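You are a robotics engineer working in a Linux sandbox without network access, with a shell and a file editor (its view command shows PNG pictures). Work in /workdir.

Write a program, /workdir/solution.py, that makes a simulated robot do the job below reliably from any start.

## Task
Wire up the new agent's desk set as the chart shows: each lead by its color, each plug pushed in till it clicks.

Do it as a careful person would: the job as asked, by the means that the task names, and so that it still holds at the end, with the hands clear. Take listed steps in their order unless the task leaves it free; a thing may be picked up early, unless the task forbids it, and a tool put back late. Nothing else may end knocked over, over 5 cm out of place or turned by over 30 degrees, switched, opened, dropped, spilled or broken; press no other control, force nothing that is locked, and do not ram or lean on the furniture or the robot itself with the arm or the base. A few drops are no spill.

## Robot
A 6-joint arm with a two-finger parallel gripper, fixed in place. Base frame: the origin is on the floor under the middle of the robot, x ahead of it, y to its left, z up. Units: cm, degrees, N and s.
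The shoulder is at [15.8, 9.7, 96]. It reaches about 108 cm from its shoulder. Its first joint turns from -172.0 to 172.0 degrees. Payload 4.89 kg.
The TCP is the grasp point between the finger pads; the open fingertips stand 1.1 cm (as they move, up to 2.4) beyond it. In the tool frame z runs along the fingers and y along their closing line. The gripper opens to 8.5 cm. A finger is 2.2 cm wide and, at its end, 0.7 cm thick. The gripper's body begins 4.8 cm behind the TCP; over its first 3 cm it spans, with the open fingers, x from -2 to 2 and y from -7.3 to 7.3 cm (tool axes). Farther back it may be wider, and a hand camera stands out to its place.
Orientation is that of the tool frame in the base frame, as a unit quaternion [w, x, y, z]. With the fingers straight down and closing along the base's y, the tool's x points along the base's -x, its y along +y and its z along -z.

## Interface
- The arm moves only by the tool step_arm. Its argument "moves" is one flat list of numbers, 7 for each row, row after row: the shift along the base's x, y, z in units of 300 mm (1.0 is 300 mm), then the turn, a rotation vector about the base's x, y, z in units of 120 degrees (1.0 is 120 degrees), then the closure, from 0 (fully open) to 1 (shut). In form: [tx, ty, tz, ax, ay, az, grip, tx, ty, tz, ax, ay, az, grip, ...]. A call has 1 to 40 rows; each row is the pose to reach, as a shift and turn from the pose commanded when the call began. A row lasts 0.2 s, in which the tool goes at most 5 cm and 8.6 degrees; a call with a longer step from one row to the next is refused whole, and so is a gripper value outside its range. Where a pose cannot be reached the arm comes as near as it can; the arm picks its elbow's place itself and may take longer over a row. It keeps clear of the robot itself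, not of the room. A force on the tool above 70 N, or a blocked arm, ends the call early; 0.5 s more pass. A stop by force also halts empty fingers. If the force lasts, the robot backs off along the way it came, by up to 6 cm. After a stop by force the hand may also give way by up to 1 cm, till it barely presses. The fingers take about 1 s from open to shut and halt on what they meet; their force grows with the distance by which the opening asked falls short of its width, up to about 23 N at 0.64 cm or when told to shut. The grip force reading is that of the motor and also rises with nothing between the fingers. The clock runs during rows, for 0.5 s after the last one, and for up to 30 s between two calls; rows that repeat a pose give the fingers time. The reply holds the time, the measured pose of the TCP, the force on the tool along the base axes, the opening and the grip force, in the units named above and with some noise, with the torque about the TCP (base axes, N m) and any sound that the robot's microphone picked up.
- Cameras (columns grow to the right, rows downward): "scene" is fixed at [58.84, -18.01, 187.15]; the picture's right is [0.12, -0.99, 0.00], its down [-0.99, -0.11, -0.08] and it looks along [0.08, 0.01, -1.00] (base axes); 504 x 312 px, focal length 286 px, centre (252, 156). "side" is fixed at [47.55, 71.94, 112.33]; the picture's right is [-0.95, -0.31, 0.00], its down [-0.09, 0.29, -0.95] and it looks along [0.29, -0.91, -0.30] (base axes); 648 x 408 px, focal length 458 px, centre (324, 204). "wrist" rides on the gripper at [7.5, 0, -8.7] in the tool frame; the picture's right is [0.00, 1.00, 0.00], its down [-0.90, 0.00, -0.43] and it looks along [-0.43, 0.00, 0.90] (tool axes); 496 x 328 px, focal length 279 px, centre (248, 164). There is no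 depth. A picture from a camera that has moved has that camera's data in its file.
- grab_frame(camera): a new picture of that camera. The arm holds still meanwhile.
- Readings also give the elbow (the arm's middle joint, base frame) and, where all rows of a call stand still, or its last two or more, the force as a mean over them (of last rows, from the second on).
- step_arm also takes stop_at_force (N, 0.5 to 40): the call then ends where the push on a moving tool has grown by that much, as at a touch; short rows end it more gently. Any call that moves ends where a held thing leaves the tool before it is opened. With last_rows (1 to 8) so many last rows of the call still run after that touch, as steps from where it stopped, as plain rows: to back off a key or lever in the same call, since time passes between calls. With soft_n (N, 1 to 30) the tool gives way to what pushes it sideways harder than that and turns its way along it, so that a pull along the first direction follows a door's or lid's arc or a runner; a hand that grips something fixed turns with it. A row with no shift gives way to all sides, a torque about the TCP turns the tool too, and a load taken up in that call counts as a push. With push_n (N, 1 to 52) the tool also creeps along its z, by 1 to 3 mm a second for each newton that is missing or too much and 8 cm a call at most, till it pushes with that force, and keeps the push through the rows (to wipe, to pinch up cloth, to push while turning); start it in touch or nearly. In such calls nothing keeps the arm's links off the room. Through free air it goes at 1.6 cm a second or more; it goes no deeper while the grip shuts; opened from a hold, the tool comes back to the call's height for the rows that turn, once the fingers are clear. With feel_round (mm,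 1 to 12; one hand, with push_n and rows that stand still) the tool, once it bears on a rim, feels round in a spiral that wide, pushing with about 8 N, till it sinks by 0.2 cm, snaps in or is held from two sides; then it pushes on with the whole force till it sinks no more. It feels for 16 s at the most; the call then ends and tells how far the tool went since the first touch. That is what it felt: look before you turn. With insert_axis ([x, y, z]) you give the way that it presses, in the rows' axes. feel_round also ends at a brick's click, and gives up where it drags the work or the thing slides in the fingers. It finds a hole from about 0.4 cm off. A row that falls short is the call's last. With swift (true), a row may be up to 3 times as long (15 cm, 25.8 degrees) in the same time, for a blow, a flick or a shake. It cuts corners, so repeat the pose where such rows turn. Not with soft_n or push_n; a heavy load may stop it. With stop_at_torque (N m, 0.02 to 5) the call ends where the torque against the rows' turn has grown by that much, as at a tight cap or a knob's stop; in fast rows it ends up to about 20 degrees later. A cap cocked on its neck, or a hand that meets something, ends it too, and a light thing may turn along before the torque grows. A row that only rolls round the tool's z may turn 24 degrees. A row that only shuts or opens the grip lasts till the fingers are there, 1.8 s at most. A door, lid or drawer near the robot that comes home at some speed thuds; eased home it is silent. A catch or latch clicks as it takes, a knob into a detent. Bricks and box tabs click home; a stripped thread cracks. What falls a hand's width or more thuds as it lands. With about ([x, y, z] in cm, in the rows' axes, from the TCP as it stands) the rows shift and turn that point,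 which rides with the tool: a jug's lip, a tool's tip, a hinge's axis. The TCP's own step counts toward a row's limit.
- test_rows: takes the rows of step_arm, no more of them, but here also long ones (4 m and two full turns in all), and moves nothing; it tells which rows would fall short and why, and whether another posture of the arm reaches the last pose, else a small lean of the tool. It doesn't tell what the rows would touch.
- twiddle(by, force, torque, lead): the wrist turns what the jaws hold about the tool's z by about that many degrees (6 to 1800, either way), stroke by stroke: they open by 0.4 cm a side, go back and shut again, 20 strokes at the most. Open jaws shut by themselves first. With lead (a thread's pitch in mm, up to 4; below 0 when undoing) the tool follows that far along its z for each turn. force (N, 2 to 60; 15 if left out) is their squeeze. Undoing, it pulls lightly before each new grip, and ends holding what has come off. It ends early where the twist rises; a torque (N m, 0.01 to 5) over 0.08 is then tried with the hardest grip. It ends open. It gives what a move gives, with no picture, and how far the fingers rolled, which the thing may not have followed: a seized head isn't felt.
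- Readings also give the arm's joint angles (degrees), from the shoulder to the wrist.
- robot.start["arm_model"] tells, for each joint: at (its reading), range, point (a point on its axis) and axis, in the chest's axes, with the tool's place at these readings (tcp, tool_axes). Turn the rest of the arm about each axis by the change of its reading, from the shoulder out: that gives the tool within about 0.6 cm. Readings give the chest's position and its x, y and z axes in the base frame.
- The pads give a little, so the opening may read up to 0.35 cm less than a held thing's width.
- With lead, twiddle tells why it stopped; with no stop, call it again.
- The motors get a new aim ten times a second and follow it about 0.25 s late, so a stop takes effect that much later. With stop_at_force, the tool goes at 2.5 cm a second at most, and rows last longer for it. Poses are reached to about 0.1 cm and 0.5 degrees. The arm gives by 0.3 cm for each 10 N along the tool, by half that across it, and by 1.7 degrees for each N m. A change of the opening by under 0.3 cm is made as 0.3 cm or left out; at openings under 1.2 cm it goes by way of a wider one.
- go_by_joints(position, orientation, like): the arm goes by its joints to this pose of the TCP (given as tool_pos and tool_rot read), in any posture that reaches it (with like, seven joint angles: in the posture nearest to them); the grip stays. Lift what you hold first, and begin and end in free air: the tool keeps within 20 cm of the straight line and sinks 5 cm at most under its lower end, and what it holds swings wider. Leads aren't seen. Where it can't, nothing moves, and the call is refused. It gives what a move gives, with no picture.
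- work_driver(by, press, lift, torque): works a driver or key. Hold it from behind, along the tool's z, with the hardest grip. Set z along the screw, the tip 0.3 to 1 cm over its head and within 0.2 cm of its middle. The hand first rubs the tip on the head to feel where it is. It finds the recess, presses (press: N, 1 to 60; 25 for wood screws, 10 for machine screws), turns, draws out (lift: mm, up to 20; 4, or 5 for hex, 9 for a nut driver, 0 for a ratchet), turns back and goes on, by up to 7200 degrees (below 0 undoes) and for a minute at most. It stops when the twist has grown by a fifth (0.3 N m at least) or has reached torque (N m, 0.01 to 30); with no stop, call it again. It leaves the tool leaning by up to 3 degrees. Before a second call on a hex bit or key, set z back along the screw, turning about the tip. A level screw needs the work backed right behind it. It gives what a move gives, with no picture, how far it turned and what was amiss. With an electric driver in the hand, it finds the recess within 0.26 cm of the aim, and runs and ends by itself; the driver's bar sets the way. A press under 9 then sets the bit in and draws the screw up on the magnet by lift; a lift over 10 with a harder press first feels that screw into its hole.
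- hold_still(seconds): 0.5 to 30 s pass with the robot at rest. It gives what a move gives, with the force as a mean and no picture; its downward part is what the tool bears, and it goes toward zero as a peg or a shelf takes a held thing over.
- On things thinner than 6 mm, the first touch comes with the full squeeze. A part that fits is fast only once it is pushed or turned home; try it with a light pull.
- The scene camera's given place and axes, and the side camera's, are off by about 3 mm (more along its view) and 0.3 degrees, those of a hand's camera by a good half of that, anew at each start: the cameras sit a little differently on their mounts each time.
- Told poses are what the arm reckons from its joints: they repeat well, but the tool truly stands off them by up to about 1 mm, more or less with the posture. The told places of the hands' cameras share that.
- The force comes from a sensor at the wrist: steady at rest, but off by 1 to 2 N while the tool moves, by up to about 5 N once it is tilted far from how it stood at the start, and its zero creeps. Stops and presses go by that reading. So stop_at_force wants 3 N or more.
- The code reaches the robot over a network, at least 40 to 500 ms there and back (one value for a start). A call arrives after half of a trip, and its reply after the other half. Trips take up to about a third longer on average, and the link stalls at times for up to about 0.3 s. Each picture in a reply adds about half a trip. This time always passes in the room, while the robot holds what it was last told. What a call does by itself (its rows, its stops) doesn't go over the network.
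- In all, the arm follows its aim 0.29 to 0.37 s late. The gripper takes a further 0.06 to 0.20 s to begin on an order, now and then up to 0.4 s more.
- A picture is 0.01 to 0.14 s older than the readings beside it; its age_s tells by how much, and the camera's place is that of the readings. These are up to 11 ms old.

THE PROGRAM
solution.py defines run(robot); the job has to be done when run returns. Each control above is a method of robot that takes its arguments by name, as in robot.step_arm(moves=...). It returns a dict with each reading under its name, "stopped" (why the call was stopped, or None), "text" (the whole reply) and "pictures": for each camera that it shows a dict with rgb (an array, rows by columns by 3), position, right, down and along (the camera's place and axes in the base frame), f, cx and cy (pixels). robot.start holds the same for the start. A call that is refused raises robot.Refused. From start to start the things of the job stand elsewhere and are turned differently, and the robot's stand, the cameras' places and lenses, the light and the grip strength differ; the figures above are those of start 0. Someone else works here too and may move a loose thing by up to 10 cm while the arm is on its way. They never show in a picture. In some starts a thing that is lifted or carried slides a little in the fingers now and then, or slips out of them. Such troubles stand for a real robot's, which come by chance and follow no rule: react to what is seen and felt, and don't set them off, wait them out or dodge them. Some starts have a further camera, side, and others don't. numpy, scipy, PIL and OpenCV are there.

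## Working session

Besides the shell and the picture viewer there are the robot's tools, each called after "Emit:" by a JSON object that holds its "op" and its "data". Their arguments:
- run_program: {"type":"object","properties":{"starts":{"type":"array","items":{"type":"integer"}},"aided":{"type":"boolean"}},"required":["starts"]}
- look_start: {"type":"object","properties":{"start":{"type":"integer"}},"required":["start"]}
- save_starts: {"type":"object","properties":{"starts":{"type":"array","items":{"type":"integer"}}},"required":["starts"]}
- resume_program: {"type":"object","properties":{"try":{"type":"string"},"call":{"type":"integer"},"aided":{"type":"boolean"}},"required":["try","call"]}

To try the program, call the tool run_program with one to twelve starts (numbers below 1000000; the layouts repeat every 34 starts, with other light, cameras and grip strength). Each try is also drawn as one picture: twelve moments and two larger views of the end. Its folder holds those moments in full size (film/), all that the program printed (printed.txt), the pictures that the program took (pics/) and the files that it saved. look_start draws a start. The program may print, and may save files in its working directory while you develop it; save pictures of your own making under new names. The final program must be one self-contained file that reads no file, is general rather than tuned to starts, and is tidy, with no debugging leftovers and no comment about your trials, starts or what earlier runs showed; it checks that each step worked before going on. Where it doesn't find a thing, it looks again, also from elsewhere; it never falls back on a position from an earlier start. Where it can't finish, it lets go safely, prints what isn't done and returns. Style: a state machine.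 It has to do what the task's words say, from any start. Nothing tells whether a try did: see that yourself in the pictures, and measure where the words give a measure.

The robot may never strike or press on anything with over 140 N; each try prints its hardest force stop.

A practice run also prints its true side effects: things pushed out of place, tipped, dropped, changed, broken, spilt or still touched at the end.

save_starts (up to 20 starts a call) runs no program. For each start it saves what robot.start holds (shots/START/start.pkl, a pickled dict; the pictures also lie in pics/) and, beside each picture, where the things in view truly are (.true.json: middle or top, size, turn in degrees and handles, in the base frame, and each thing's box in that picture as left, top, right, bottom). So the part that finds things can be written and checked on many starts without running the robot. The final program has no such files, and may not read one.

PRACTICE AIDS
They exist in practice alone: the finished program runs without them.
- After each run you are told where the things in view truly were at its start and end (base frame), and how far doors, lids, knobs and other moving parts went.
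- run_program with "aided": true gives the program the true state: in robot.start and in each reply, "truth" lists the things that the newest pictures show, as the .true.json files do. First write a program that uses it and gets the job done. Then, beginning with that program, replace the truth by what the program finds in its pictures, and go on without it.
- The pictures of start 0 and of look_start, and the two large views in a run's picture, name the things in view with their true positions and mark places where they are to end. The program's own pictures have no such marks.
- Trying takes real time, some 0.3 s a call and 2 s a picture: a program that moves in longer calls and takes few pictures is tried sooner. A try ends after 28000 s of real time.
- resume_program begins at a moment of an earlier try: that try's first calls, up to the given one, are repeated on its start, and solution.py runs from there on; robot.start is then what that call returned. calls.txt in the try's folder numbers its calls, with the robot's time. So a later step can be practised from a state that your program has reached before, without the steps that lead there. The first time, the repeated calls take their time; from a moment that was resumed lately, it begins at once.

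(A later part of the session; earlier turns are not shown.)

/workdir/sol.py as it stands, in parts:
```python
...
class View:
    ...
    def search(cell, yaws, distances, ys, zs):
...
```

```bash
cd /workdir && cat src/c_plan.py src/d_arm.py
```

```text
# ---------------------------------------------------------------- planning

PITCHES = (18.0, 25.0, 32.0, 40.0, 48.0)  # the steep ones reach farther; at the last the camera just clears the table
SKIMMING, LOW_GRIP, HIGH_GRIP, CARRYING = 0.08, 0.12, 0.5, 6.0  # heights of the fingertips over the table
BEHIND_LOOPS = -19.5  # a plug that lies farther from the devices is clear of the cords that are plugged in
NEAR_PLUG = 3.0  # a cord that crosses within so much of a plug would be caught on it
HOOK_END, REARMOST = -38.5, -23.5  # how far back a lead's loop, and a plug, may be drawn

Grip = namedtuple("Grip", "pose opening on_cord cost")


def hand_over(frame, height, pitch, ahead=0.0):
    """The pose whose nearly shut fingertips stand at a height over a frame's origin."""
    back = 2.42 * np.sin(np.radians(pitch)) + 0.1 - max(pitch - PITCHES[0], 0.0) / 90.0
    return Pose(*frame.to_base((ahead - back, 0.0, height + fingertip_drop(pitch))), frame.yaw, pitch)


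def carried_along(pose, old, new):
    """Where a hand's pose goes when the plug that it holds goes from an old frame to a new one."""
    position = new.to_base(old.from_base(pose.position))
    return Pose(*position, wrap(pose.yaw + new.yaw - old.yaw), pose.pitch, pose.roll)


def seating_pose(grip_pose, plug, port):
    """The hand's pose at which a plug, taken from the table at grip_pose, sits home in its port."""
    return carried_along(grip_pose, plug.frame, Frame(seated_middle(port) + (0.0, 0.0, 0.05 - plug.kind.height / 2)))


def pose_at_port(port, pitch):
    """The hand's pose at which the fingers cover both sides of a plug that sits home in a port."""
    return hand_over(Frame(seated_middle(port)), -port.kind.height / 2 - 0.35, pitch, -0.15)


def hand_is_clear(pose, opening, plugged):
    """Whether the hand keeps off the devices, their plate, the chart and the plugs that are in."""
    x, y, z = (pose.position + hand_points(opening) @ pose.axes.T).T
    limit = np.select([z < DEVICE_FOOT, z < DEVICE_TOP + 0.5, z < 19.0], [-1.1, -0.25, 0.5], 7.0)
    struck = (x > limit) & (y > PORTS[-1].y - 7.0) & (y < PORTS[0].y + 7.0)
    for port in plugged:
        struck |= (x > -BODY - RELIEF - 0.5) & (abs(y - port.y) < port.kind.width / 2 + 0.3) & (z < PORT_HEIGHT + 1.0)
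    return not struck.any()


def way_down_is_clear(pose, opening, plugged):
    return all(hand_is_clear(pose.moved(up=up), opening, plugged) for up in (0.0, 2.5, 5.0))


def under_fingers(table, image, frame, ahead, inner, outer):
    """How much of the ground that each finger sweeps is taken up."""
    return [table.share_within(image, frame, (ahead - 1.25, ahead + 1.2), (side * inner, side * outer), 0.3)
            for side in (-1.0, 1.0)]


def plugs_in_the_way(plugs, frame, ahead, outer):
    """Whether any of the plugs lies where the fingers come down."""
    for plug in plugs:
        line = plug.along(np.linspace(-BODY / 2 - 0.5, BODY / 2 + plug.kind.tip - 0.3, 9))
        x, y, _ = frame.from_base(np.column_stack([line, np.zeros(len(line))])).T
        if np.any((abs(x - ahead) < 1.1 + plug.kind.width / 2) & (abs(y) < outer + plug.kind.width / 2)):
            return True
    return False


def crossings(plug, table, length):
    """How far behind a plug's middle other cords lie over it, or over so much of its cord."""
    foreign, backs = table.foreign(plug.colour), np.arange(-0.7, 2.4, 0.5)
    places = [(Frame((*plug.along(-back), 0.0), plug.yaw), plug.kind.height if back < 1.5 else CORD) for back in backs]
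    places += [(frame, CORD) for frame in table.cord(plug, length)]
    return [backs[0] + 0.5 * number for number, (frame, height) in enumerate(places)
            if table.share_within(foreign, frame, (-0.25, 0.25), (-0.1, 0.1), height) > 0.3]


def body_grips(plug, table, others, plugged):
    """The ways to take a plug by its body, the best first."""
    beside, half, grips = table.beside(plug), plug.kind.width / 2, []
    foreign, crossed = table.foreign(plug.colour), bool(crossings(plug, table, NEAR_PLUG))
    for ahead in (0.0, -0.35, -0.7, 0.2):
        on_top = table.share_within(foreign, plug.frame, (max(ahead - 1.2, -1.1), min(ahead + 1.2, 1.1)),
                                    (0.2 - half, half - 0.2), plug.kind.height + 0.1)
        for gap in (0.6, 0.35):
            outer = half + gap + 0.85
            if plugs_in_the_way(others, plug.frame, ahead, outer):
                continue
            taken = max(under_fingers(table, beside, plug.frame, ahead, half + 0.1, outer))
            crowded = taken > 0.03
            cost = 0.6 * abs(ahead) + (0.6 - gap) + crowded * (4.6 + 3.0 * taken) + 7.0 * (crossed or on_top > 0.1)
            for pitch in PITCHES:
                pose = hand_over(plug.frame, HIGH_GRIP if crowded else LOW_GRIP, pitch, ahead)
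                if way_down_is_clear(pose, 2 * (half + gap), plugged):
                    grips.append(Grip(pose, 2 * (half + gap), False, cost + (pitch - PITCHES[0]) / 20.0))
    return sorted(grips, key=lambda grip: grip.cost)


def cord_grips(plug, table, others, plugged):
    """The ways to take a plug by its cord, the best first."""
    grips, crossed = [], max(crossings(plug, table, NEAR_PLUG), default=0.0)
    for number, frame in list(enumerate(table.cord(plug, 12.0)))[2:]:
        if frame.origin[0] < TABLE_FRONT + 2.0 or plugs_in_the_way(others, frame, 0.0, 1.5):
            continue
        taken = max(under_fingers(table, table.clutter, frame, 0.0, 0.45, 1.5))
        taken += table.share_within(table.foreign(plug.colour), frame, (-1.2, 1.2), (-0.3, 0.3), 0.3)
        cost = 4.0 + 0.1 * number + 20.0 * taken + 7.0 * (BODY / 2 + RELIEF + 0.5 * number < crossed)
        for pitch in (6.0, 18.0, 32.0):
            pose = hand_over(frame, SKIMMING, pitch)
            if way_down_is_clear(pose, 1.6, plugged):
                grips.append(Grip(pose, 1.6, True, cost + pitch / 30.0))
    return sorted(grips, key=lambda grip: grip.cost)


def expected_cord(first, second):
    """Points along a cord that joins two plugs."""
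    ends = [plug.along(-BODY / 2 - RELIEF) for plug in (first, second)]
    t = np.linspace(0.0, 1.0, 40)[:, None]
    for pull in np.arange(2.0, 26.0):
        near, far = (plug.along(-BODY / 2 - RELIEF - pull) for plug in (first, second))
        curve = (1 - t) ** 3 * ends[0] + 3 * t * (1 - t) ** 2 * near + 3 * t ** 2 * (1 - t) * far + t ** 3 * ends[1]
        if np.linalg.norm(np.diff(curve, axis=0), axis=1).sum() > CORD_LENGTH - 2 * RELIEF:
            break
    return curve


def plug_in(port, colour):
    return Plug(colour, port.kind, *seated_middle(port)[:2], 0.0)


def lies_in_loop(plugs, ports):
    """Whether a loose lead lies where the cord between two ports hangs."""
    loop = expected_cord(*(plug_in(port, None) for port in ports))
    outline = np.vstack([(0.0, ports[0].y), loop, (0.0, ports[1].y)]).astype(np.float32)
    points = [plug.place for plug in plugs] + list(expected_cord(*plugs))
    return any(cv2.pointPolygonTest(outline, (float(x), float(y)), True) > -3.0 for x, y in points)


def trouble_of_pull(plugs, ports):
    """The cost of drawing a lead back: by how far it has to go, and how far from its ports it then lies."""
    x, y = np.mean([plug.place for plug in plugs], axis=0)
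    return 5.0 + 0.1 * x + 0.1 * abs(y - np.mean([port.y for port in ports]))


def next_move(ends, ports):
    """The sighting and port to begin with, so that the lead's two ends never cross, which would twist the cord."""
    if len(ends) == 1:
        return ends[0], min(ports, key=lambda port: abs(port.y - ends[0].plug.y))
    first, second = (end.plug for end in ends)
    way = heading(first.yaw) + heading(second.yaw) + (0.3, 0.0, 0.0)
    left, right = ends if way[0] * (first.y - second.y) > way[1] * (first.x - second.x) else ends[::-1]
    if ports[0].y - right.plug.y > left.plug.y - ports[1].y:
        return left, ports[0]
    return right, ports[1]


def leg_points(plug, table):
    """Points 0.5 cm apart along the first 14 cm of a plug's cord, straight on where it isn't seen."""
    frames = [Frame((*plug.along(-BODY / 2 - RELIEF), 0.0), plug.yaw)] + table.cord(plug, 14.0)
    unseen = [frames[-1].to_base((-0.5 * k, 0.0, 0.0)) for k in range(1, 30 - len(frames))]
    return np.array([frame.origin for frame in frames] + unseen)


def hook_path(ends):
    """Frames from within a loose lead's loop to behind it; none if the fingers would catch another cord there."""
    legs = [leg_points(*end) for end in ends]
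    middle, gaps = np.mean(legs, axis=0), np.linalg.norm(legs[0] - legs[1], axis=1)
    ahead = middle[0] - middle[-1]
    yaw = float(np.clip(np.degrees(np.arctan2(ahead[1], ahead[0])), -45.0, 45.0))
    frames = [Frame(point, yaw) for point in middle]
    frames += [Frame((x, middle[-1][1], 0.0)) for x in np.arange(HOOK_END, middle[-1][0] - 1.0, 1.5)[::-1]]

    def taken(images, frame):
        return max(table.share_within(image, frame, (-1.6, 1.6), (-1.2, 1.2), height)
                   for (_, table), image in zip(ends, images) for height in (0.3, 1.5))

    foreign, clutter = [table.foreign(plug.colour) for plug, table in ends], [table.clutter for _, table in ends]
    first = max([number + 1 for number, frame in enumerate(frames) if taken(foreign, frame) > 0.02], default=0)
    entries = [(20.0 * taken(clutter, frames[number]) + max(3.6 - gaps[number], 0.0) + 0.02 * abs(number - 20), number)
               for number in range(first, 27)]
    cost, entry = min(entries, default=(np.inf, 0))
    return frames[entry:len(middle):3] + frames[len(middle):] if cost < 1.5 else []


def clear_spot(near, colour, table, port, others, plugged):
    """A frame on the table where a plug can be laid down and taken again by its body."""
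    taken, spots = table.foreign(colour), []
    for x in np.arange(-6.0, -21.5, -1.0):
        for y in np.arange(-14.0, 14.1, 1.0) + near.y:
            spot = Frame((x, y, 0.0))
            pose = hand_over(spot, LOW_GRIP, PITCHES[0])
            if plugs_in_the_way(others, spot, 0.0, 3.0) or not way_down_is_clear(pose, 3.0, plugged):
                continue
            unseen = 1.0 - table.share_within(table.shown, spot, (-3.0, 3.0), (-2.6, 2.6), 0.3)
            cost = 60.0 * table.share_within(taken, spot, (-3.0, 3.0), (-2.6, 2.6), 0.3) + 5.0 * unseen
            spots.append((cost + 0.08 * np.hypot(x - near.x, y - near.y) + 0.04 * np.hypot(x + 7.0, y - port.y), x, y))
    return Frame((*min(spots)[1:], 0.0)) if spots else Frame((-12.0, near.y, 0.0))


# ---------------------------------------------------------------- the arm

Sound = namedtuple("Sound", "word y")


class Arm:
    """The robot's arm and wrist camera, worked in a given frame."""

    def __init__(self, robot):
        self.robot, self.frame, self.reading = robot, Frame(), robot.start
        self.mount, self.opening, self.sounds = np.zeros(3), FULL_OPENING, []

    @property
    def pose(self):
        w, x, y, z = self.reading["tool_rot"]
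        axes = self.frame.axes.T @ Rotation.from_quat([x, y, z, w]).as_matrix()
        return Pose.of(self.frame.from_base(self.reading["tool_pos"]), axes)

    @property
    def width(self):
        return float(self.reading["grip_width"])

    @property
    def force(self):
        return np.array(self.reading.get("mean force", self.reading["force"]), float) @ self.frame.axes

    def rows(self, start, poses):
        rows = []
        for pose in poses:
            shift = self.frame.axes @ (pose.position - start.position)
            twist = self.frame.axes @ Rotation.from_matrix(pose.axes @ start.axes.T).as_rotvec(degrees=True)
            rows += [*(shift / 30.0), *(twist / 120.0), 1.0 - self.opening / FULL_OPENING]
        return [float(value) for value in rows]

    def note(self, reply):
        """Keep what the microphone picked up, with the place along the desk at which the hand was."""
        self.sounds += [Sound(word, self.pose.y) for word in str(reply.get("heard") or "").replace(",", " ").split()]
        return reply

    def call(self, rows, **options):
        """One call of step_arm; tells whether it ran to its end."""
        self.reading = self.note(self.robot.step_arm(moves=rows, **options))
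        return not self.reading["stopped"]

    def rest(self):
        """Stand still for a moment, for a steady reading of the force."""
        self.call(self.rows(self.pose, [self.pose] * 2))

    def move(self, *path, step=4.0, hold=1, opening=None, **options):
        """Go through the poses in rows of at most the given step; tells whether the last was reached."""
        self.opening = self.opening if opening is None else opening
        poses, last = [], self.pose
        for goal in path:
            change = np.subtract(goal, last)
            count = int(max(np.linalg.norm(change[:3]) / step, np.linalg.norm(change[3:]) / 7.0)) + 1
            poses += [Pose(*(np.add(last, change * k / count))) for k in range(1, count + 1)]
            last = goal
        while poses:
            part, poses = poses[:22], poses[22:]
            if not self.call(self.rows(self.pose, part + part[-1:] * (0 if poses else hold)), **options):
                return False
        return True

    def set_opening(self, opening):
        self.opening, pose = opening, self.pose
        self.call(self.rows(pose, [pose] * 4))

    def reaches(self, pose):
        return "would fall short" not in self.robot.test_rows(moves=self.rows(self.pose, [pose]))

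    def picture(self):
        return self.note(self.robot.grab_frame(camera="wrist"))["pictures"]["wrist"]

    def view(self):
        return View(self.picture(), self.mount, self.frame)
```

```bash
cd /workdir && sed -n 1,250p src/e_job.py
```

```text
# ---------------------------------------------------------------- the job

Sighting = namedtuple("Sighting", "plug table")

FIRST_LOOKS = [Pose(44.0, -20.0, 110.0, 0.0, 28.0), Pose(36.0, -28.0, 114.0, -8.0, 28.0),
               Pose(44.0, -5.0, 114.0, -10.0, 25.0), Pose(44.0, -35.0, 114.0, 10.0, 25.0),
               Pose(44.0, 10.0, 114.0, 15.0, 25.0)]
CHART_LOOKS = [Pose(-22.0, 0.0, 32.0, 0.0, 52.0), Pose(-16.0, -5.0, 30.0, 0.0, 52.0),
               Pose(-20.0, 12.0, 32.0, -10.0, 50.0), Pose(-20.0, -15.0, 32.0, 10.0, 50.0),
               Pose(-28.0, 0.0, 36.0, 0.0, 48.0)]
PORT_LOOKS = [Pose(-10.0, y, 11.0, 0.0, 27.0) for y in (37.0, 22.0, 4.0, -14.0, -30.0)]
TABLE_LOOKS = [Pose(-19.0, y, 24.0) for y in (30.0, 2.0, -26.0)]
FURTHER_LOOKS = [Pose(-14.0, y, 16.0, yaw, 12.0) for y, yaw in ((42.0, -25.0), (16.0, 25.0), (-12.0, -25.0), (-34.0, -15.0))]
PARKED = Pose(-24.0, 0.0, 30.0)
PORT_OFFSETS = [(0.0, 0.0), (0.0, -0.2), (0.0, 0.2), (0.0, -0.4), (0.0, 0.4), (0.18, 0.0), (-0.18, 0.0), (0.0, -0.6),
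                (0.0, -0.8), (0.0, 0.6)]
LOOK_OPENING, ARM_STIFFNESS = 4.0, 38.0
MOST_TRIES, MOST_PULLS, MOST_REGRIPS = 10, 2, 2


def best_sightings(sightings, wanted):
    """The best sighting of each plug, and no more of a colour than are wanted."""
    rated = {plug._replace(fit=plug.fit - 0.004 * abs(plug.y - table.view.position[1])): table
             for plug, table in sightings}
    plugs = distinct(rated)
    return [Sighting(plug, rated[plug]) for colour, count in wanted.items()
            for plug in [plug for plug in plugs if plug.colour == colour][:count]]


class Wiring:
    """The job as a state machine: each state is a method that returns the next one, or None at the end."""

    def __init__(self, robot):
        self.arm = Arm(robot)
        self.colours = {}  # the chart's colour for each port
        self.pitches = {}  # for each port, the least pitch of the hand at which the arm reaches it well
        self.plugged = {}  # for each port whose plug is in, how many sounds had been heard by then
        self.checked = set()
        self.tries, self.pulls = dict.fromkeys(HUES, 0), dict.fromkeys(HUES, 0)
        self.regrips = dict.fromkeys(PORTS, 0)
        self.loose, self.failed_grips, self.lead, self.hook = [], [], [], []
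        self.plug = self.port = self.table = self.grip = self.seat = None
        self.offsets, self.slide, self.free_force, self.sounds_before = [], 0.0, 0.0, 0
        self.caught, self.empty_surveys = False, 0

    def run(self):
        state = self.locate_set
        while state:
            state = state()

    # ------------------------------------------------------------ helpers

    def ports_of(self, colour):
        return [port for port in PORTS if self.colours[port] == colour]

    def open_ports(self, colour):
        return [port for port in self.ports_of(colour) if port not in self.plugged]

    def others(self, plug):
        return [other for other, _ in self.loose
                if other.colour != plug.colour or np.linalg.norm(other.place - plug.place) > 2.0]

    def grips(self, plug, table, port):
        """The ways to take a plug, the best first; those like a failed one, or too flat for the port, come later."""
        def cost(grip):
            alike = [old for old in self.failed_grips if old.on_cord == grip.on_cord
                     and np.linalg.norm(old.pose.position - grip.pose.position) < 1.5]
            return grip.cost + 4.0 * len(alike) + 3.5 * (not grip.on_cord and grip.pose.pitch < self.pitches[port])

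        grips = [grip._replace(cost=cost(grip)) for ways in (body_grips, cord_grips)
                 for grip in ways(plug, table, self.others(plug), self.plugged)]
        return sorted(grips, key=lambda grip: grip.cost)

    def is_caught(self, ends):
        """Whether a loose lead meets a plugged-in cord that is too far from its own ports to stay hooked on."""
        plugs = [plug for plug, _ in ends]
        middle = {colour: np.mean([port.y for port in self.ports_of(colour)]) for colour in HUES}
        far = [other for other in HUES if not self.open_ports(other) and abs(middle[other] - middle[plugs[0].colour]) > 23.0]
        return any(table.cords_meet(plugs, other) for _, table in ends for other in far)

    def least_pitch(self, port):
        reached = (pitch for pitch in PITCHES if self.arm.reaches(pose_at_port(port, pitch).moved(ahead=2.0)))
        return next(reached, PITCHES[-1])

    def can_seat(self, grip):
        """Whether the arm could push the chosen plug home with this grip."""
        return self.arm.reaches(seating_pose(grip.pose, self.plug, self.port).moved(ahead=0.8))

    def near_look(self, plug):
        """A pose from which the camera sees a plug and its cord from near, from behind if there is room."""
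        for share in (1.0, 0.5, 0.0):
            for pitch in PITCHES:
                pose = hand_over(Frame(plug.frame.origin, share * plug.yaw), CARRYING - 0.5, pitch, 0.5)
                if hand_is_clear(pose, LOOK_OPENING, self.plugged) and self.arm.reaches(pose):
                    return pose
        return self.within_reach(pose._replace(x=min(pose.x, -6.0)))

    def travel(self, goal, opening):
        """Go to a pose with the empty hand, by way of a height that clears the leads."""
        here = self.arm.pose
        path = [here._replace(x=min(here.x, -8.0), z=max(here.z, 10.0))] if here.z < 9.9 or here.x > -7.9 else []
        if abs(goal.yaw) > 30.0 or goal.z < 9.9:
            path.append(goal._replace(x=min(goal.x, -8.0), z=max(goal.z, 10.0)))
        return self.arm.move(*path, goal, opening=opening)

    def within_reach(self, pose):
        """A pose for looking, drawn back from the devices till the arm reaches it."""
        for back in (0.0, 3.0, 6.0, 10.0):
            nearer = pose._replace(x=pose.x - back, y=pose.y - back * np.sign(pose.y), pitch=pose.pitch + back)
            if self.arm.reaches(nearer):
                break
        return nearer

    def lower(self, pose):
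        """Bring the fingers down to a pose, the last part slowly and ready to stop at a touch."""
        if self.arm.move(pose.moved(up=1.3), hold=0, stop_at_force=5.0):
            self.arm.move(pose, step=0.2, stop_at_force=4.0)

    def lower_to_table(self, pose):
        """Bring the fingertips down till they skim the table; tells whether they got there."""
        self.lower(pose.moved(up=-0.5))
        if self.arm.pose.z - pose.z > 0.1:
            return False
        return self.arm.move(self.arm.pose.moved(up=0.12), hold=0)

    def holding(self):
        if self.grip.on_cord:
            return 0.12 < self.arm.width < CORD + 0.1
        return -0.16 < self.arm.width - self.port.kind.width < 0.08

    def let_go(self):
        self.arm.set_opening(max(self.grip.opening, self.arm.width + 0.8))
        self.arm.move(self.arm.pose.moved(up=CARRYING), hold=0)

    def carry_to(self, goal):
        """Back what is held out from under any cord, lift it and take it to a pose, turning it clear of the devices."""
        here = self.arm.pose
        height = self.grip.pose.z + CARRYING
        backed = here.moved(ahead=-float(np.clip(self.plug.x - REARMOST, 0.0, 2.0)), up=0.7)
        path = [backed] if here.z < height - 4.0 and hand_is_clear(backed, 2.0, self.plugged) else [here]
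        here, back = path[0], -7.0 - 4.0 * min(abs(here.yaw) / 60.0, 1.0)
        path += [here._replace(x=min(here.x, max(here.x - 1.0, back)), z=max(here.z, height - 2.0)),
                 here._replace(x=min(here.x, back), z=height), goal._replace(x=min(goal.x, -7.0), z=height)]
        self.checked.clear()
        return self.arm.move(*path, goal, stop_at_force=7.0) and self.holding()

    def clicked(self):
        """Whether the plug in hand has clicked, and not come free again since."""
        words = [sound.word for sound in self.arm.sounds[self.sounds_before:] if sound.word in ("snap", "click", "pop")]
        return bool(words) and words[-1] != "pop"

    def push(self):
        """The force with which the hand pushes the plug now."""
        if self.arm.reading["stopped"]:
            self.arm.rest()
        return self.free_force - self.arm.force[0]

    # ------------------------------------------------------------ states: finding the way about

    def locate_set(self):
        pictures = [self.arm.robot.start["pictures"]["wrist"]]
        for pose in FIRST_LOOKS:
            self.arm.move(pose, opening=FULL_OPENING)
            pictures.append(self.arm.picture())
            self.arm.mount = measure_mount([View(picture) for picture in pictures])
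            score, desk = find_desk_set(View(pictures[-1], self.arm.mount))
            if score > 0.5:
                self.arm.frame = desk
                return self.read_chart
        print("The desk set was not found; nothing is wired.")
        return None

    def read_chart(self):
        for pose in CHART_LOOKS:
            self.arm.move(pose)
            wiring = read_chart(self.arm.view())
            if wiring:
                self.colours = dict(zip(PORTS, wiring))
                return self.sight_ports
        print("The chart could not be read; nothing is wired.")
        return self.park

    def sight_ports(self):
        pictures = []
        for back in (0.0, 4.0):
            for pose in PORT_LOOKS:
                self.arm.move(self.within_reach(pose.moved(ahead=-back, up=back / 2)))
                pictures.append(self.arm.picture())
            desk, ports, error = refine_desk_set(pictures, self.arm.mount, self.arm.frame)
            if len(ports) >= 9 and error < 1.0:
                self.arm.frame = desk
                self.pitches = {port: self.least_pitch(port) for port in PORTS}
                return self.survey
        print("The ports could not be made out; nothing is wired.")
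        return self.park

    def survey(self):
        wanted = {colour: len(self.open_ports(colour)) for colour in HUES}
        if not any(wanted.values()):
            return self.check_ports
        likely = {min(TABLE_LOOKS, key=lambda pose: abs(pose.y - plug.y)) for plug, _ in self.loose} or TABLE_LOOKS
        looks = sorted(TABLE_LOOKS, key=lambda pose: (pose not in likely, abs(pose.y - self.arm.pose.y)))
        sightings = []
        for number, pose in enumerate(looks + FURTHER_LOOKS, 1):
            self.travel(self.within_reach(pose), FULL_OPENING)
            table = TableView(self.arm.view(), self.arm.width, self.plugged)
            sightings += [Sighting(plug, table) for colour in HUES for port in self.open_ports(colour)[:1]
                          for plug in table.plugs(colour, port.kind)]
            self.loose = best_sightings(sightings, wanted)
            if number >= len(likely) and sum(plug.fit > 0.55 for plug, _ in self.loose) == sum(wanted.values()):
                break
        return self.choose

    def choose(self):
        """Finish the lead that is begun, else begin one that lies on top and whose cord will hang over few others."""
        leads = {colour: [seen for seen in self.loose if seen.plug.colour == colour] for colour in HUES}
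        plugs = {colour: [plug for plug, _ in ends] for colour, ends in leads.items()}
        covered = {colour: any(crossings(*end, CORD_LENGTH / 2) for end in ends) for colour, ends in leads.items()}
        near = [colour for colour, pair in plugs.items()
                if len(pair) == 2 and np.mean([plug.x for plug in pair]) > BEHIND_LOOPS]
        hooks = {colour: hook_path(leads[colour]) if self.pulls[colour] < MOST_PULLS else [] for colour in near}
        hanging = [self.ports_of(colour) for colour in HUES if not self.open_ports(colour)]
        options = []
        for colour, ends in leads.items():
            if not ends or self.tries[colour] >= MOST_TRIES:
                continue
            begun = len(self.open_ports(colour)) == 1
            (plug, table), port = next_move(ends, self.open_ports(colour))
            caught = not begun and self.is_caught(ends)
            if caught:
                port = max(self.ports_of(colour), key=lambda port: abs(port.y - plug.y))
            grips = self.grips(plug, table, port)
            in_way = [other for other in near if other != colour and not (begun and covered[other])
                      and lies_in_loop(plugs[other], self.ports_of(colour))]
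            if hooks.get(colour) and (covered[colour] or not grips or grips[0].on_cord
                                      or any(lies_in_loop(plugs[colour], ports) for ports in hanging)):
                in_way.insert(0, colour)
            to_pull = [other for other in in_way if hooks[other]]
            if not grips and not to_pull:
                continue
            cost = 0.5 * self.tries[colour] + (grips[0].cost if grips else 0.0) + 0.02 * abs(plug.y - self.arm.pose.y)
            cost += -60.0 if begun else 20.0 * (len(ends) < 2) + covered[colour] * (5.0 if colour in to_pull else 25.0)
            cost += sum(trouble_of_pull(plugs[other], self.ports_of(other)) + 6.0 * (not hooks[other]) for other in in_way)
            options.append((cost, plug, port, caught, to_pull))
        if not options:
            self.empty_surveys += 1
            return self.survey if self.empty_surveys < 3 else self.check_ports
        _, self.plug, self.port, self.caught, to_pull = min(options, key=lambda option: option[0])
```

```bash
cd /workdir && sed -n 251,470p src/e_job.py; cat dbg.py
```

```text
        if to_pull:
            self.lead, self.hook = leads[to_pull[0]], hooks[to_pull[0]]
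            return self.make_room
        return self.inspect

    def make_room(self):
        """Draw a loose lead away from the devices, with the shut fingers as a hook in its loop."""
        self.pulls[self.lead[0].plug.colour] += 1
        path = [hand_over(frame, SKIMMING, 2.0) for frame in self.hook]
        while path and not self.arm.reaches(path[-1]):
            path.pop()
        if not path or not way_down_is_clear(path[0], 0.0, self.plugged):
            return self.choose
        self.travel(path[0].moved(up=CARRYING), 0.0)
        if self.lower_to_table(path[0]):
            self.arm.move(*(pose._replace(z=self.arm.pose.z) for pose in path[1:]), stop_at_force=7.0)
        self.arm.move(self.arm.pose.moved(ahead=0.6, up=0.8), self.arm.pose.moved(ahead=0.6, up=CARRYING), hold=0)
        return self.survey

    # ------------------------------------------------------------ states: one plug

    def inspect(self):
        """Look at the chosen plug from near, and settle how to take it."""
        self.tries[self.plug.colour] += 1
        for _ in range(3):
            expected = self.plug
            self.travel(self.near_look(expected), LOOK_OPENING)
            self.table = TableView(self.arm.view(), self.arm.width, self.plugged)
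            found = self.table.plugs(expected.colour, expected.kind)
            near = [plug for plug in found if np.linalg.norm(plug.place - expected.place) < 3.0]
            if not near:
                return self.survey
            self.plug = max(near, key=lambda plug: plug.fit - 0.1 * np.linalg.norm(plug.place - expected.place))
            if np.linalg.norm(self.plug.place - expected.place) < 1.2 and abs(wrap(self.plug.yaw - expected.yaw)) < 25.0:
                break
        for grip in self.grips(self.plug, self.table, self.port):
            to_lay_down = grip.on_cord or grip.pose.pitch < self.pitches[self.port]
            if self.arm.reaches(grip.pose) and (to_lay_down or self.can_seat(grip)):
                self.grip = grip
                return self.grasp
        return self.survey

    def grasp(self):
        grip, arm = self.grip, self.arm
        arm.move(grip.pose.moved(up=4.0), opening=grip.opening)
        if grip.on_cord:
            down = self.lower_to_table(grip.pose)
        else:
            self.lower(grip.pose)
            down = arm.pose.z - fingertip_drop(grip.pose.pitch) < HIGH_GRIP + 0.15
        if down:
            height = arm.pose.z
            if not grip.on_cord:
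                arm.set_opening(self.plug.kind.width - 0.2)  # lightly at first: the fingers ride up on a tilted plug
            if grip.on_cord or arm.width < self.plug.kind.width + 0.2:
                arm.set_opening(0.0)
            if self.holding() and arm.pose.z < height + 0.15:
                self.grip = grip._replace(pose=arm.pose)
                if grip.on_cord:
                    return self.draw_out
                x, y, _ = arm.pose.moved(ahead=(self.plug.place - arm.pose[:2]) @ heading(arm.pose.yaw)[:2]).position
                self.plug = self.plug._replace(x=x, y=y, yaw=arm.pose.yaw)
                if grip.pose.pitch < self.pitches[self.port]:
                    return self.lay_down
                return self.unthread if self.caught else self.carry
        self.failed_grips.append(grip)
        self.let_go()
        return self.survey

    def draw_out(self):
        """Draw a plug back by its cord, from under or beside whatever is in the way."""
        here = self.arm.pose
        inward = heading(here.yaw)[0]
        room = (self.plug.x - REARMOST if inward > 0.0 else -here.x - 10.0) / max(abs(inward), 0.1)
        way = max(crossings(self.plug, self.table, NEAR_PLUG), default=0.0) + 5.0
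        self.arm.move(here.moved(ahead=-np.clip(room, 0.0, way), up=0.8), stop_at_force=6.0)
        return self.lay_down if self.holding() else self.recover

    def unthread(self):
        """Lift the lead till it hangs free of the other cords, and lay it out straight on the way to its port."""
        arm, side = self.arm, np.sign(self.port.y - self.plug.y)
        end = Pose(REARMOST - 1.0, self.port.y, self.grip.pose.z + CARRYING, 90.0 * side, self.grip.pose.pitch)
        tops = [end.moved(ahead=-CORD_LENGTH - 4.0, up=up) for up in (46.0, 42.0, 38.0, 34.0)]
        top = next((pose for pose in tops if arm.reaches(pose)), tops[-1])
        self.carry_to(arm.pose._replace(x=min(arm.pose.x, -12.0), z=end.z + 4.0))
        if self.holding() and arm.move(top, stop_at_force=5.0):
            arm.move(tops[-1], end, stop_at_force=5.0)
        return self.carry if self.holding() else self.recover

    def carry(self):
        """Take the plug before its port and see that it still sits in the fingers as it was taken."""
        self.seat = seating_pose(self.grip.pose, self.plug, self.port)
        front = self.seat.moved(ahead=-self.plug.kind.tip - 0.8)
        arrived = self.carry_to(front)
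        if not self.holding():
            return self.recover
        view, here = self.arm.view(), self.arm.pose
        self.table = TableView(view, self.arm.width, self.plugged)
        middle = here.position + here.axes @ self.seat.axes.T @ (seated_middle(self.port) - self.seat.position)
        self.slide, left, _ = rear_offset(view, self.plug.colour, self.table.white, self.port.kind, middle, here.yaw)
        if not arrived or abs(self.slide) > 0.7:
            return self.lay_down
        self.seat = self.seat.moved(left=port_aside(view, self.port) - float(np.clip(left, -0.1, 0.1)))
        self.offsets, self.regrips[self.port] = list(PORT_OFFSETS), 0
        return self.find_hole

    def find_hole(self):
        """Enter the port gently; where the tip meets the rim, draw back and try a little aside."""
        arm = self.arm
        touch = self.seat.moved(ahead=SEATED_GAP - self.port.kind.tip)
        while self.offsets:
            start = touch.moved(-0.5 - max(self.slide, 0.0), *self.offsets.pop(0))
            for _ in range(3):
                if np.any(np.abs(arm.pose.position - start.position) > (0.15, 0.05, 0.06)):
                    arm.move(start, stop_at_force=8.0)
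            self.free_force, self.sounds_before = arm.force[0], len(arm.sounds)
            went_in = arm.move(arm.pose._replace(x=touch.x + 0.7), step=0.13, hold=2, stop_at_force=13.0)
            if not self.holding():
                return self.recover
            if went_in or self.clicked() or arm.pose.x - touch.x > 0.2:
                return self.press_home
            arm.move(arm.pose._replace(x=start.x), hold=0)
        return self.lay_down

    def press_home(self):
        """Push harder by steps till the plug clicks."""
        arm, was_home = self.arm, self.port in self.plugged
        for force in (17.0, 22.0) + (28.0, 33.0)[:0 if was_home else self.regrips[self.port]]:
            if self.clicked():
                break
            more = max(force - self.push(), 2.0)
            way = max(self.seat.x - arm.pose.x, 0.0) + more / ARM_STIFFNESS
            arm.move(arm.pose.moved(ahead=way), step=0.13, hold=2, stop_at_force=more + 2.0)
        excess = self.push() - 4.0
        if excess > 1.0:
            arm.move(arm.pose.moved(ahead=-excess / ARM_STIFFNESS), hold=0)
        if self.clicked() or was_home:
            return self.release
        self.slide = arm.pose.x - self.seat.x
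        if self.regrips[self.port] < MOST_REGRIPS and self.slide > 0.55 - self.port.kind.tip:
            return self.regrip
        arm.move(arm.pose._replace(x=self.seat.x - self.port.kind.tip - 0.5), step=0.15, stop_at_force=25.0)
        if not self.holding():
            return self.recover
        return self.lay_down if self.regrips[self.port] else self.find_hole

    def regrip(self):
        """Take a plug anew where it stands in its port, squarely and by the whole of its sides."""
        arm, opening = self.arm, self.port.kind.width + 2.0
        self.regrips[self.port] += 1
        self.seat = pose_at_port(self.port, self.pitches[self.port])
        pose = self.seat.moved(ahead=float(np.clip(self.slide, -0.9, 0.0)))
        arm.set_opening(opening)
        arm.move(pose, step=0.5, stop_at_force=5.0)
        self.free_force = arm.force[0]
        arm.set_opening(0.0)
        self.plug = plug_in(self.port, self.colours[self.port])
        self.grip = Grip(hand_over(self.plug.frame, LOW_GRIP, pose.pitch, -0.15), opening, False, 0.0)
        if self.holding():
            return self.press_home
        self.plugged.pop(self.port, None)
        return self.recover

    def release(self):
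        self.plugged[self.port] = len(self.arm.sounds)
        self.arm.set_opening(self.port.kind.width + 1.1)
        self.arm.move(self.arm.pose.moved(ahead=-0.4, up=2.0), self.arm.pose.moved(ahead=-3.0, up=5.0), hold=0)
        self.loose = [seen for seen in self.loose if seen.plug in self.others(self.plug)]
        self.tries[self.plug.colour] = 0
        return self.survey

    def lay_down(self):
        """Lay the held plug on a clear spot, pointing at the devices, to take it anew."""
        spot = clear_spot(self.arm.pose, self.plug.colour, self.table, self.port, self.others(self.plug), self.plugged)
        pose = carried_along(self.grip.pose, self.plug.frame, spot)
        if self.carry_to(pose.moved(up=3.0)):
            self.lower(pose.moved(up=0.05))
        elif self.holding():
            self.lower(self.arm.pose._replace(z=pose.z + 0.05))
        self.let_go()
        return self.survey

    def recover(self):
        """The plug has left the fingers: open them and look for it."""
        self.let_go()
        return self.survey

    # ------------------------------------------------------------ states: the end

    def check_ports(self):
        """Look at each plug from near, and press home again any that a cord may have tugged."""
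        arm = self.arm
        while unchecked := [port for port in self.plugged if port not in self.checked]:
            self.port = port = min(unchecked, key=lambda port: abs(port.y - arm.pose.y))
            pose = pose_at_port(port, self.pitches[port])
            arm.move(pose.moved(ahead=-0.5, up=2.2 + pose.pitch / 10.0), opening=LOOK_OPENING)
            view = arm.view()
            white = TableView(view, arm.width, self.plugged).white
            self.slide, left, fit = rear_offset(view, self.colours[port], white, port.kind, seated_middle(port))
            popped = any(word == "pop" and abs(y - port.y) < 30.0 for word, y in arm.sounds[self.plugged[port]:])
            if (popped or self.slide < -0.15 or abs(left) > 0.15 or fit < 0.8) and self.regrips[port] <= MOST_REGRIPS:
                self.sounds_before = len(arm.sounds)
                return self.regrip
            self.checked.add(port)
        return self.park

    def park(self):
        self.travel(PARKED, FULL_OPENING)
        for port, colour in self.colours.items():
            if port not in self.plugged:
                print(f"Not done: the {colour} lead is not in the {port.name} port.")
        if len(self.plugged) == len(PORTS):
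            print("All twelve plugs have clicked home.")
        return None


def run(robot):
    Wiring(robot).run()


# ================= development hooks
import pickle as _pk, time as _tm, traceback as _tb
_LOG=[]; _N=[0]; _RESUME=None
def _f(p): return '('+' '.join('%.2f'%v for v in p)+')'
def _p(p): return '%s(%.1f %.1f %.0f f%.2f)'%(p.colour[:3],p.x,p.y,p.yaw,p.fit)
_call=Arm.call
def _c(self,rows,**o):
    r=_call(self,rows,**o)
    if self.reading['stopped'] or self.reading.get('heard') or _N[0] in('unthread','find_hole','press_home','regrip'):
        print('      call',_f(self.pose[:3]),'F',_f(self.force),'w',self.width,o.get('stop_at_force'),(self.reading['stopped'] or '')[:70],self.reading.get('heard') or '')
    return r
Arm.call=_c
_so=Arm.set_opening
def _s(self,o):
    z=self.pose.z-fingertip_drop(self.pose.pitch); _so(self,o)
    if o==0 or _N[0]=='grasp': print('      fingers %.1f at z %.2f -> z %.2f w %.2f F %s'%(o,z,self.pose.z-fingertip_drop(self.pose.pitch),self.width,_f(self.force)))
Arm.set_opening=_s
_pic=Arm.picture
def _pi(self):
    p=_pic(self); _LOG.append(dict(tag=_N[0],pic=p,mount=self.mount,frame=(self.frame.origin,self.frame.yaw),width=self.width,pose=tuple(self.pose),t=self.reading['time_s'],plugged=[q.name for q in _J[0].plugged],plug=_J[0].plug and tuple(_J[0].plug[2:])+(_J[0].plug.colour,))); return p
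Arm.picture=_pi
_ao=rear_offset
def rear_offset(view,colour,white,kind,middle,yaw=0.):
    r=_ao(view,colour,white,kind,middle,yaw); print('      rear y=%.1f %.2f %.2f fit %.2f'%(middle[1],*r)); return r
_J=[None]
def _run(self):
    _J[0]=self; state=self.locate_set; seq=[]
    if _RESUME:
        self.arm.frame=Frame(*_RESUME['frame']); self.arm.mount=np.array(_RESUME['mount']); self.plugged={p:0 for p in PORTS if p.name in _RESUME['plugged']}
        self.colours=dict(zip(PORTS,'red red green green blue yellow blue yellow purple orange purple orange'.split())); self.pitches={p:self.least_pitch(p) for p in PORTS}; state=self.survey
    try:
        while state:
            n=state.__name__; _N[0]=n; t=_tm.process_time(); state=state(); a=self.arm
            x=''
            if n=='sight_ports': x=_f(a.frame.origin)+' %.2f mount '%a.frame.yaw+_f(a.mount)+str([int(p) for p in self.pitches.values()][-4:])
            if n=='survey': x=' '.join(_p(p) for p,_ in self.loose)
            if n=='choose' and self.plug: x='%s -> %s then %s'%(_p(self.plug),self.port.name,state.__name__)
            if n=='make_room': x=' '.join(_p(p) for p,_ in self.lead)+' end '+_f(a.pose[:2])+' '+state.__name__
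            if n=='inspect' and state.__name__!='grasp': x=_p(self.plug)+' NOT TAKEN'
            elif n=='inspect': x='%s -> %s grip %s cord=%s open %.1f cost %.1f'%(_p(self.plug),self.port.name,_f(self.grip.pose[:5]),self.grip.on_cord,self.grip.opening,self.grip.cost)
            if n=='grasp': x='tipz %.2f w %.2f %s'%(self.grip.pose.z-fingertip_drop(self.grip.pose.pitch),a.width,'FAILED' if state.__name__=='survey' else '')
            if n=='carry': x='seat '+_f(self.seat[:5])+' w %.2f'%a.width
            print('%.0f #%d %s [%.1fs] %s'%(a.reading['time_s'],len(_LOG),n,_tm.process_time()-t,x),flush=True); seq.append(n)
    except Exception: print(_tb.format_exc())
    finally:
        _pk.dump(_LOG,open('log.pkl','wb'))
        print(' '*2400+'\nSUMMARY t=%.0f plugged %d'%(self.arm.reading['time_s'],len(self.plugged)),{k:seq.count(k) for k in('make_room','inspect','grasp','draw_out','unthread','carry','find_hole','regrip','lay_down','recover') if k in seq},[s.word for s in self.arm.sounds if s.word!='snap'])
Wiring.run=_run
```

```bash
cd /workdir && sed -n 1,48p src/b_see.py | head -5; grep -n "def shaded_share" -A45 sol.py; python - <<'E'
import ast,re,collections
s=open('/workdir/sol.py').read()
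t=ast.parse(s)
defs=set()
for n in ast.walk(t):
    if isinstance(n,(ast.FunctionDef,ast.ClassDef)): defs.add(n.name)
for n in t.body:
    if isinstance(n,ast.Assign):
        for x in ast.walk(n.targets[0]):
            if isinstance(x,ast.Name): defs.add(x.id)
for d in sorted(defs):
    if len(re.findall(r'\b'+d+r'\b',s))<2: print('unused',d)
# attributes stored but never loaded
st=collections.Counter(); ld=collections.Counter()
for n in ast.walk(t):
    if isinstance(n,ast.Attribute): (st if isinstance(n.ctx,ast.Store) else ld)[n.attr]+=1
print([a for a in st if not ld[a]])
# locals unused
for f in ast.walk(t):
    if isinstance(f,ast.FunctionDef):
        S={x.id for x in ast.walk(f) if isinstance(x,ast.Name) and isinstance(x.ctx,ast.Store)}|{a.arg for a in f.args.args}
        L={x.id for x in ast.walk(f) if isinstance(x,ast.Name) and isinstance(x.ctx,ast.Load)}
        u=S-L-{'_','self'}
        if u: print(f.name,u)
print([(i+1,len(l)) for i,l in enumerate(s.split('\n')) if len(l)>120])
print([l for l in s.split('\n') if re.search(r'open\(|pickle|truth|start \d|trial|debug|run \d',l)])
E
```

```text
# ---------------------------------------------------------------- colours and the chart

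FAINT = {"red": 0.30, "orange": 0.33, "yellow": 0.35, "green": 0.21, "blue": 0.24, "purple": 0.20}
322:def shaded_share(rgb, white, colour):
323-    """How surely each pixel has a colour, in deep shade too; a like colour may be taken for it."""
324-    hue, strength, _ = tints(rgb, white)
325-    strongly, within = (1.4, 28.0) if HUES[colour] < 90.0 else (1.1, 42.0)
326-    return exceeds(strength, strongly * FAINT[colour]) * (abs(wrap(hue - HUES[colour])) < within)
327-
328-
329-def read_chart(view):
330-    """The chart's colour for each port from left to right, or None if this view doesn't show all of it."""
331-    rgb = view.rgb[::-1, ::-1]
332-    on_set = view.project(upright_grid(np.array([46.0, -41.0]), np.array([DEVICE_TOP])))
333-    light = cv2.GaussianBlur(rgb[..., 2], (0, 0), 1.0)
334-    light[int(np.clip(len(rgb) - on_set[..., 1].max(), 0, len(rgb))):] = 0
335-    paper = (light > 0.6 * np.percentile(light, 97)).astype(np.uint8)
336-    count, parts, sizes, _ = cv2.connectedComponentsWithStats(cv2.morphologyEx(paper, cv2.MORPH_CLOSE, np.ones((5, 5))))
337-    if count < 2:
338-        return None
339-    sheet = parts == 1 + np.argmax(sizes[1:, cv2.CC_STAT_AREA])
340-    white = np.median(rgb[sheet & (paper > 0)], axis=0).astype(np.float32)
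341-    sheet = cv2.erode(ndimage.binary_fill_holes(sheet).astype(np.uint8), np.ones((5, 5))) > 0
342-    ends = []
343-    for colour, share in colour_shares(rgb, white).items():
344-        inked = ((share > 0.5) & sheet).astype(np.uint8)
345-        count, parts, sizes, _ = cv2.connectedComponentsWithStats(cv2.morphologyEx(inked, cv2.MORPH_OPEN, np.ones((5, 3))))
346-        signs = []
347-        for part in 1 + np.argsort(-sizes[1:, cv2.CC_STAT_AREA])[:2]:
348-            rows, columns = np.nonzero(parts == part)
349-            signs.append((columns[rows < rows.min() + 5].mean(), rows.min(), colour))
350-        if len(signs) < 2:
351-            return None
352-        ends += signs
353-    ends.sort()
354-    columns, rows, wiring = zip(*ends)
355-    in_a_row = np.ptp(rows - np.polyval(np.polyfit(columns, rows, 1), columns)) < 0.05 * np.ptp(columns)
356-    kinds_match = all(len({port.kind for port, own in zip(PORTS, wiring) if own == colour}) == 1 for colour in HUES)
357-    return list(wiring) if in_a_row and kinds_match else None
358-
359-
360-# ---------------------------------------------------------------- the hand's shape
361-
362-def fingertip_reach(opening):
363-    """How far the fingertips stand beyond the TCP."""
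364-    return np.sqrt(5.7 ** 2 - (opening / 2 - 0.4) ** 2) - 3.25
365-
366-
367-def fingertip_drop(pitch):
[]
[(265, 123), (345, 123), (497, 122), (553, 122), (930, 125), (995, 125), (1160, 123), (1199, 121)]
[]
```

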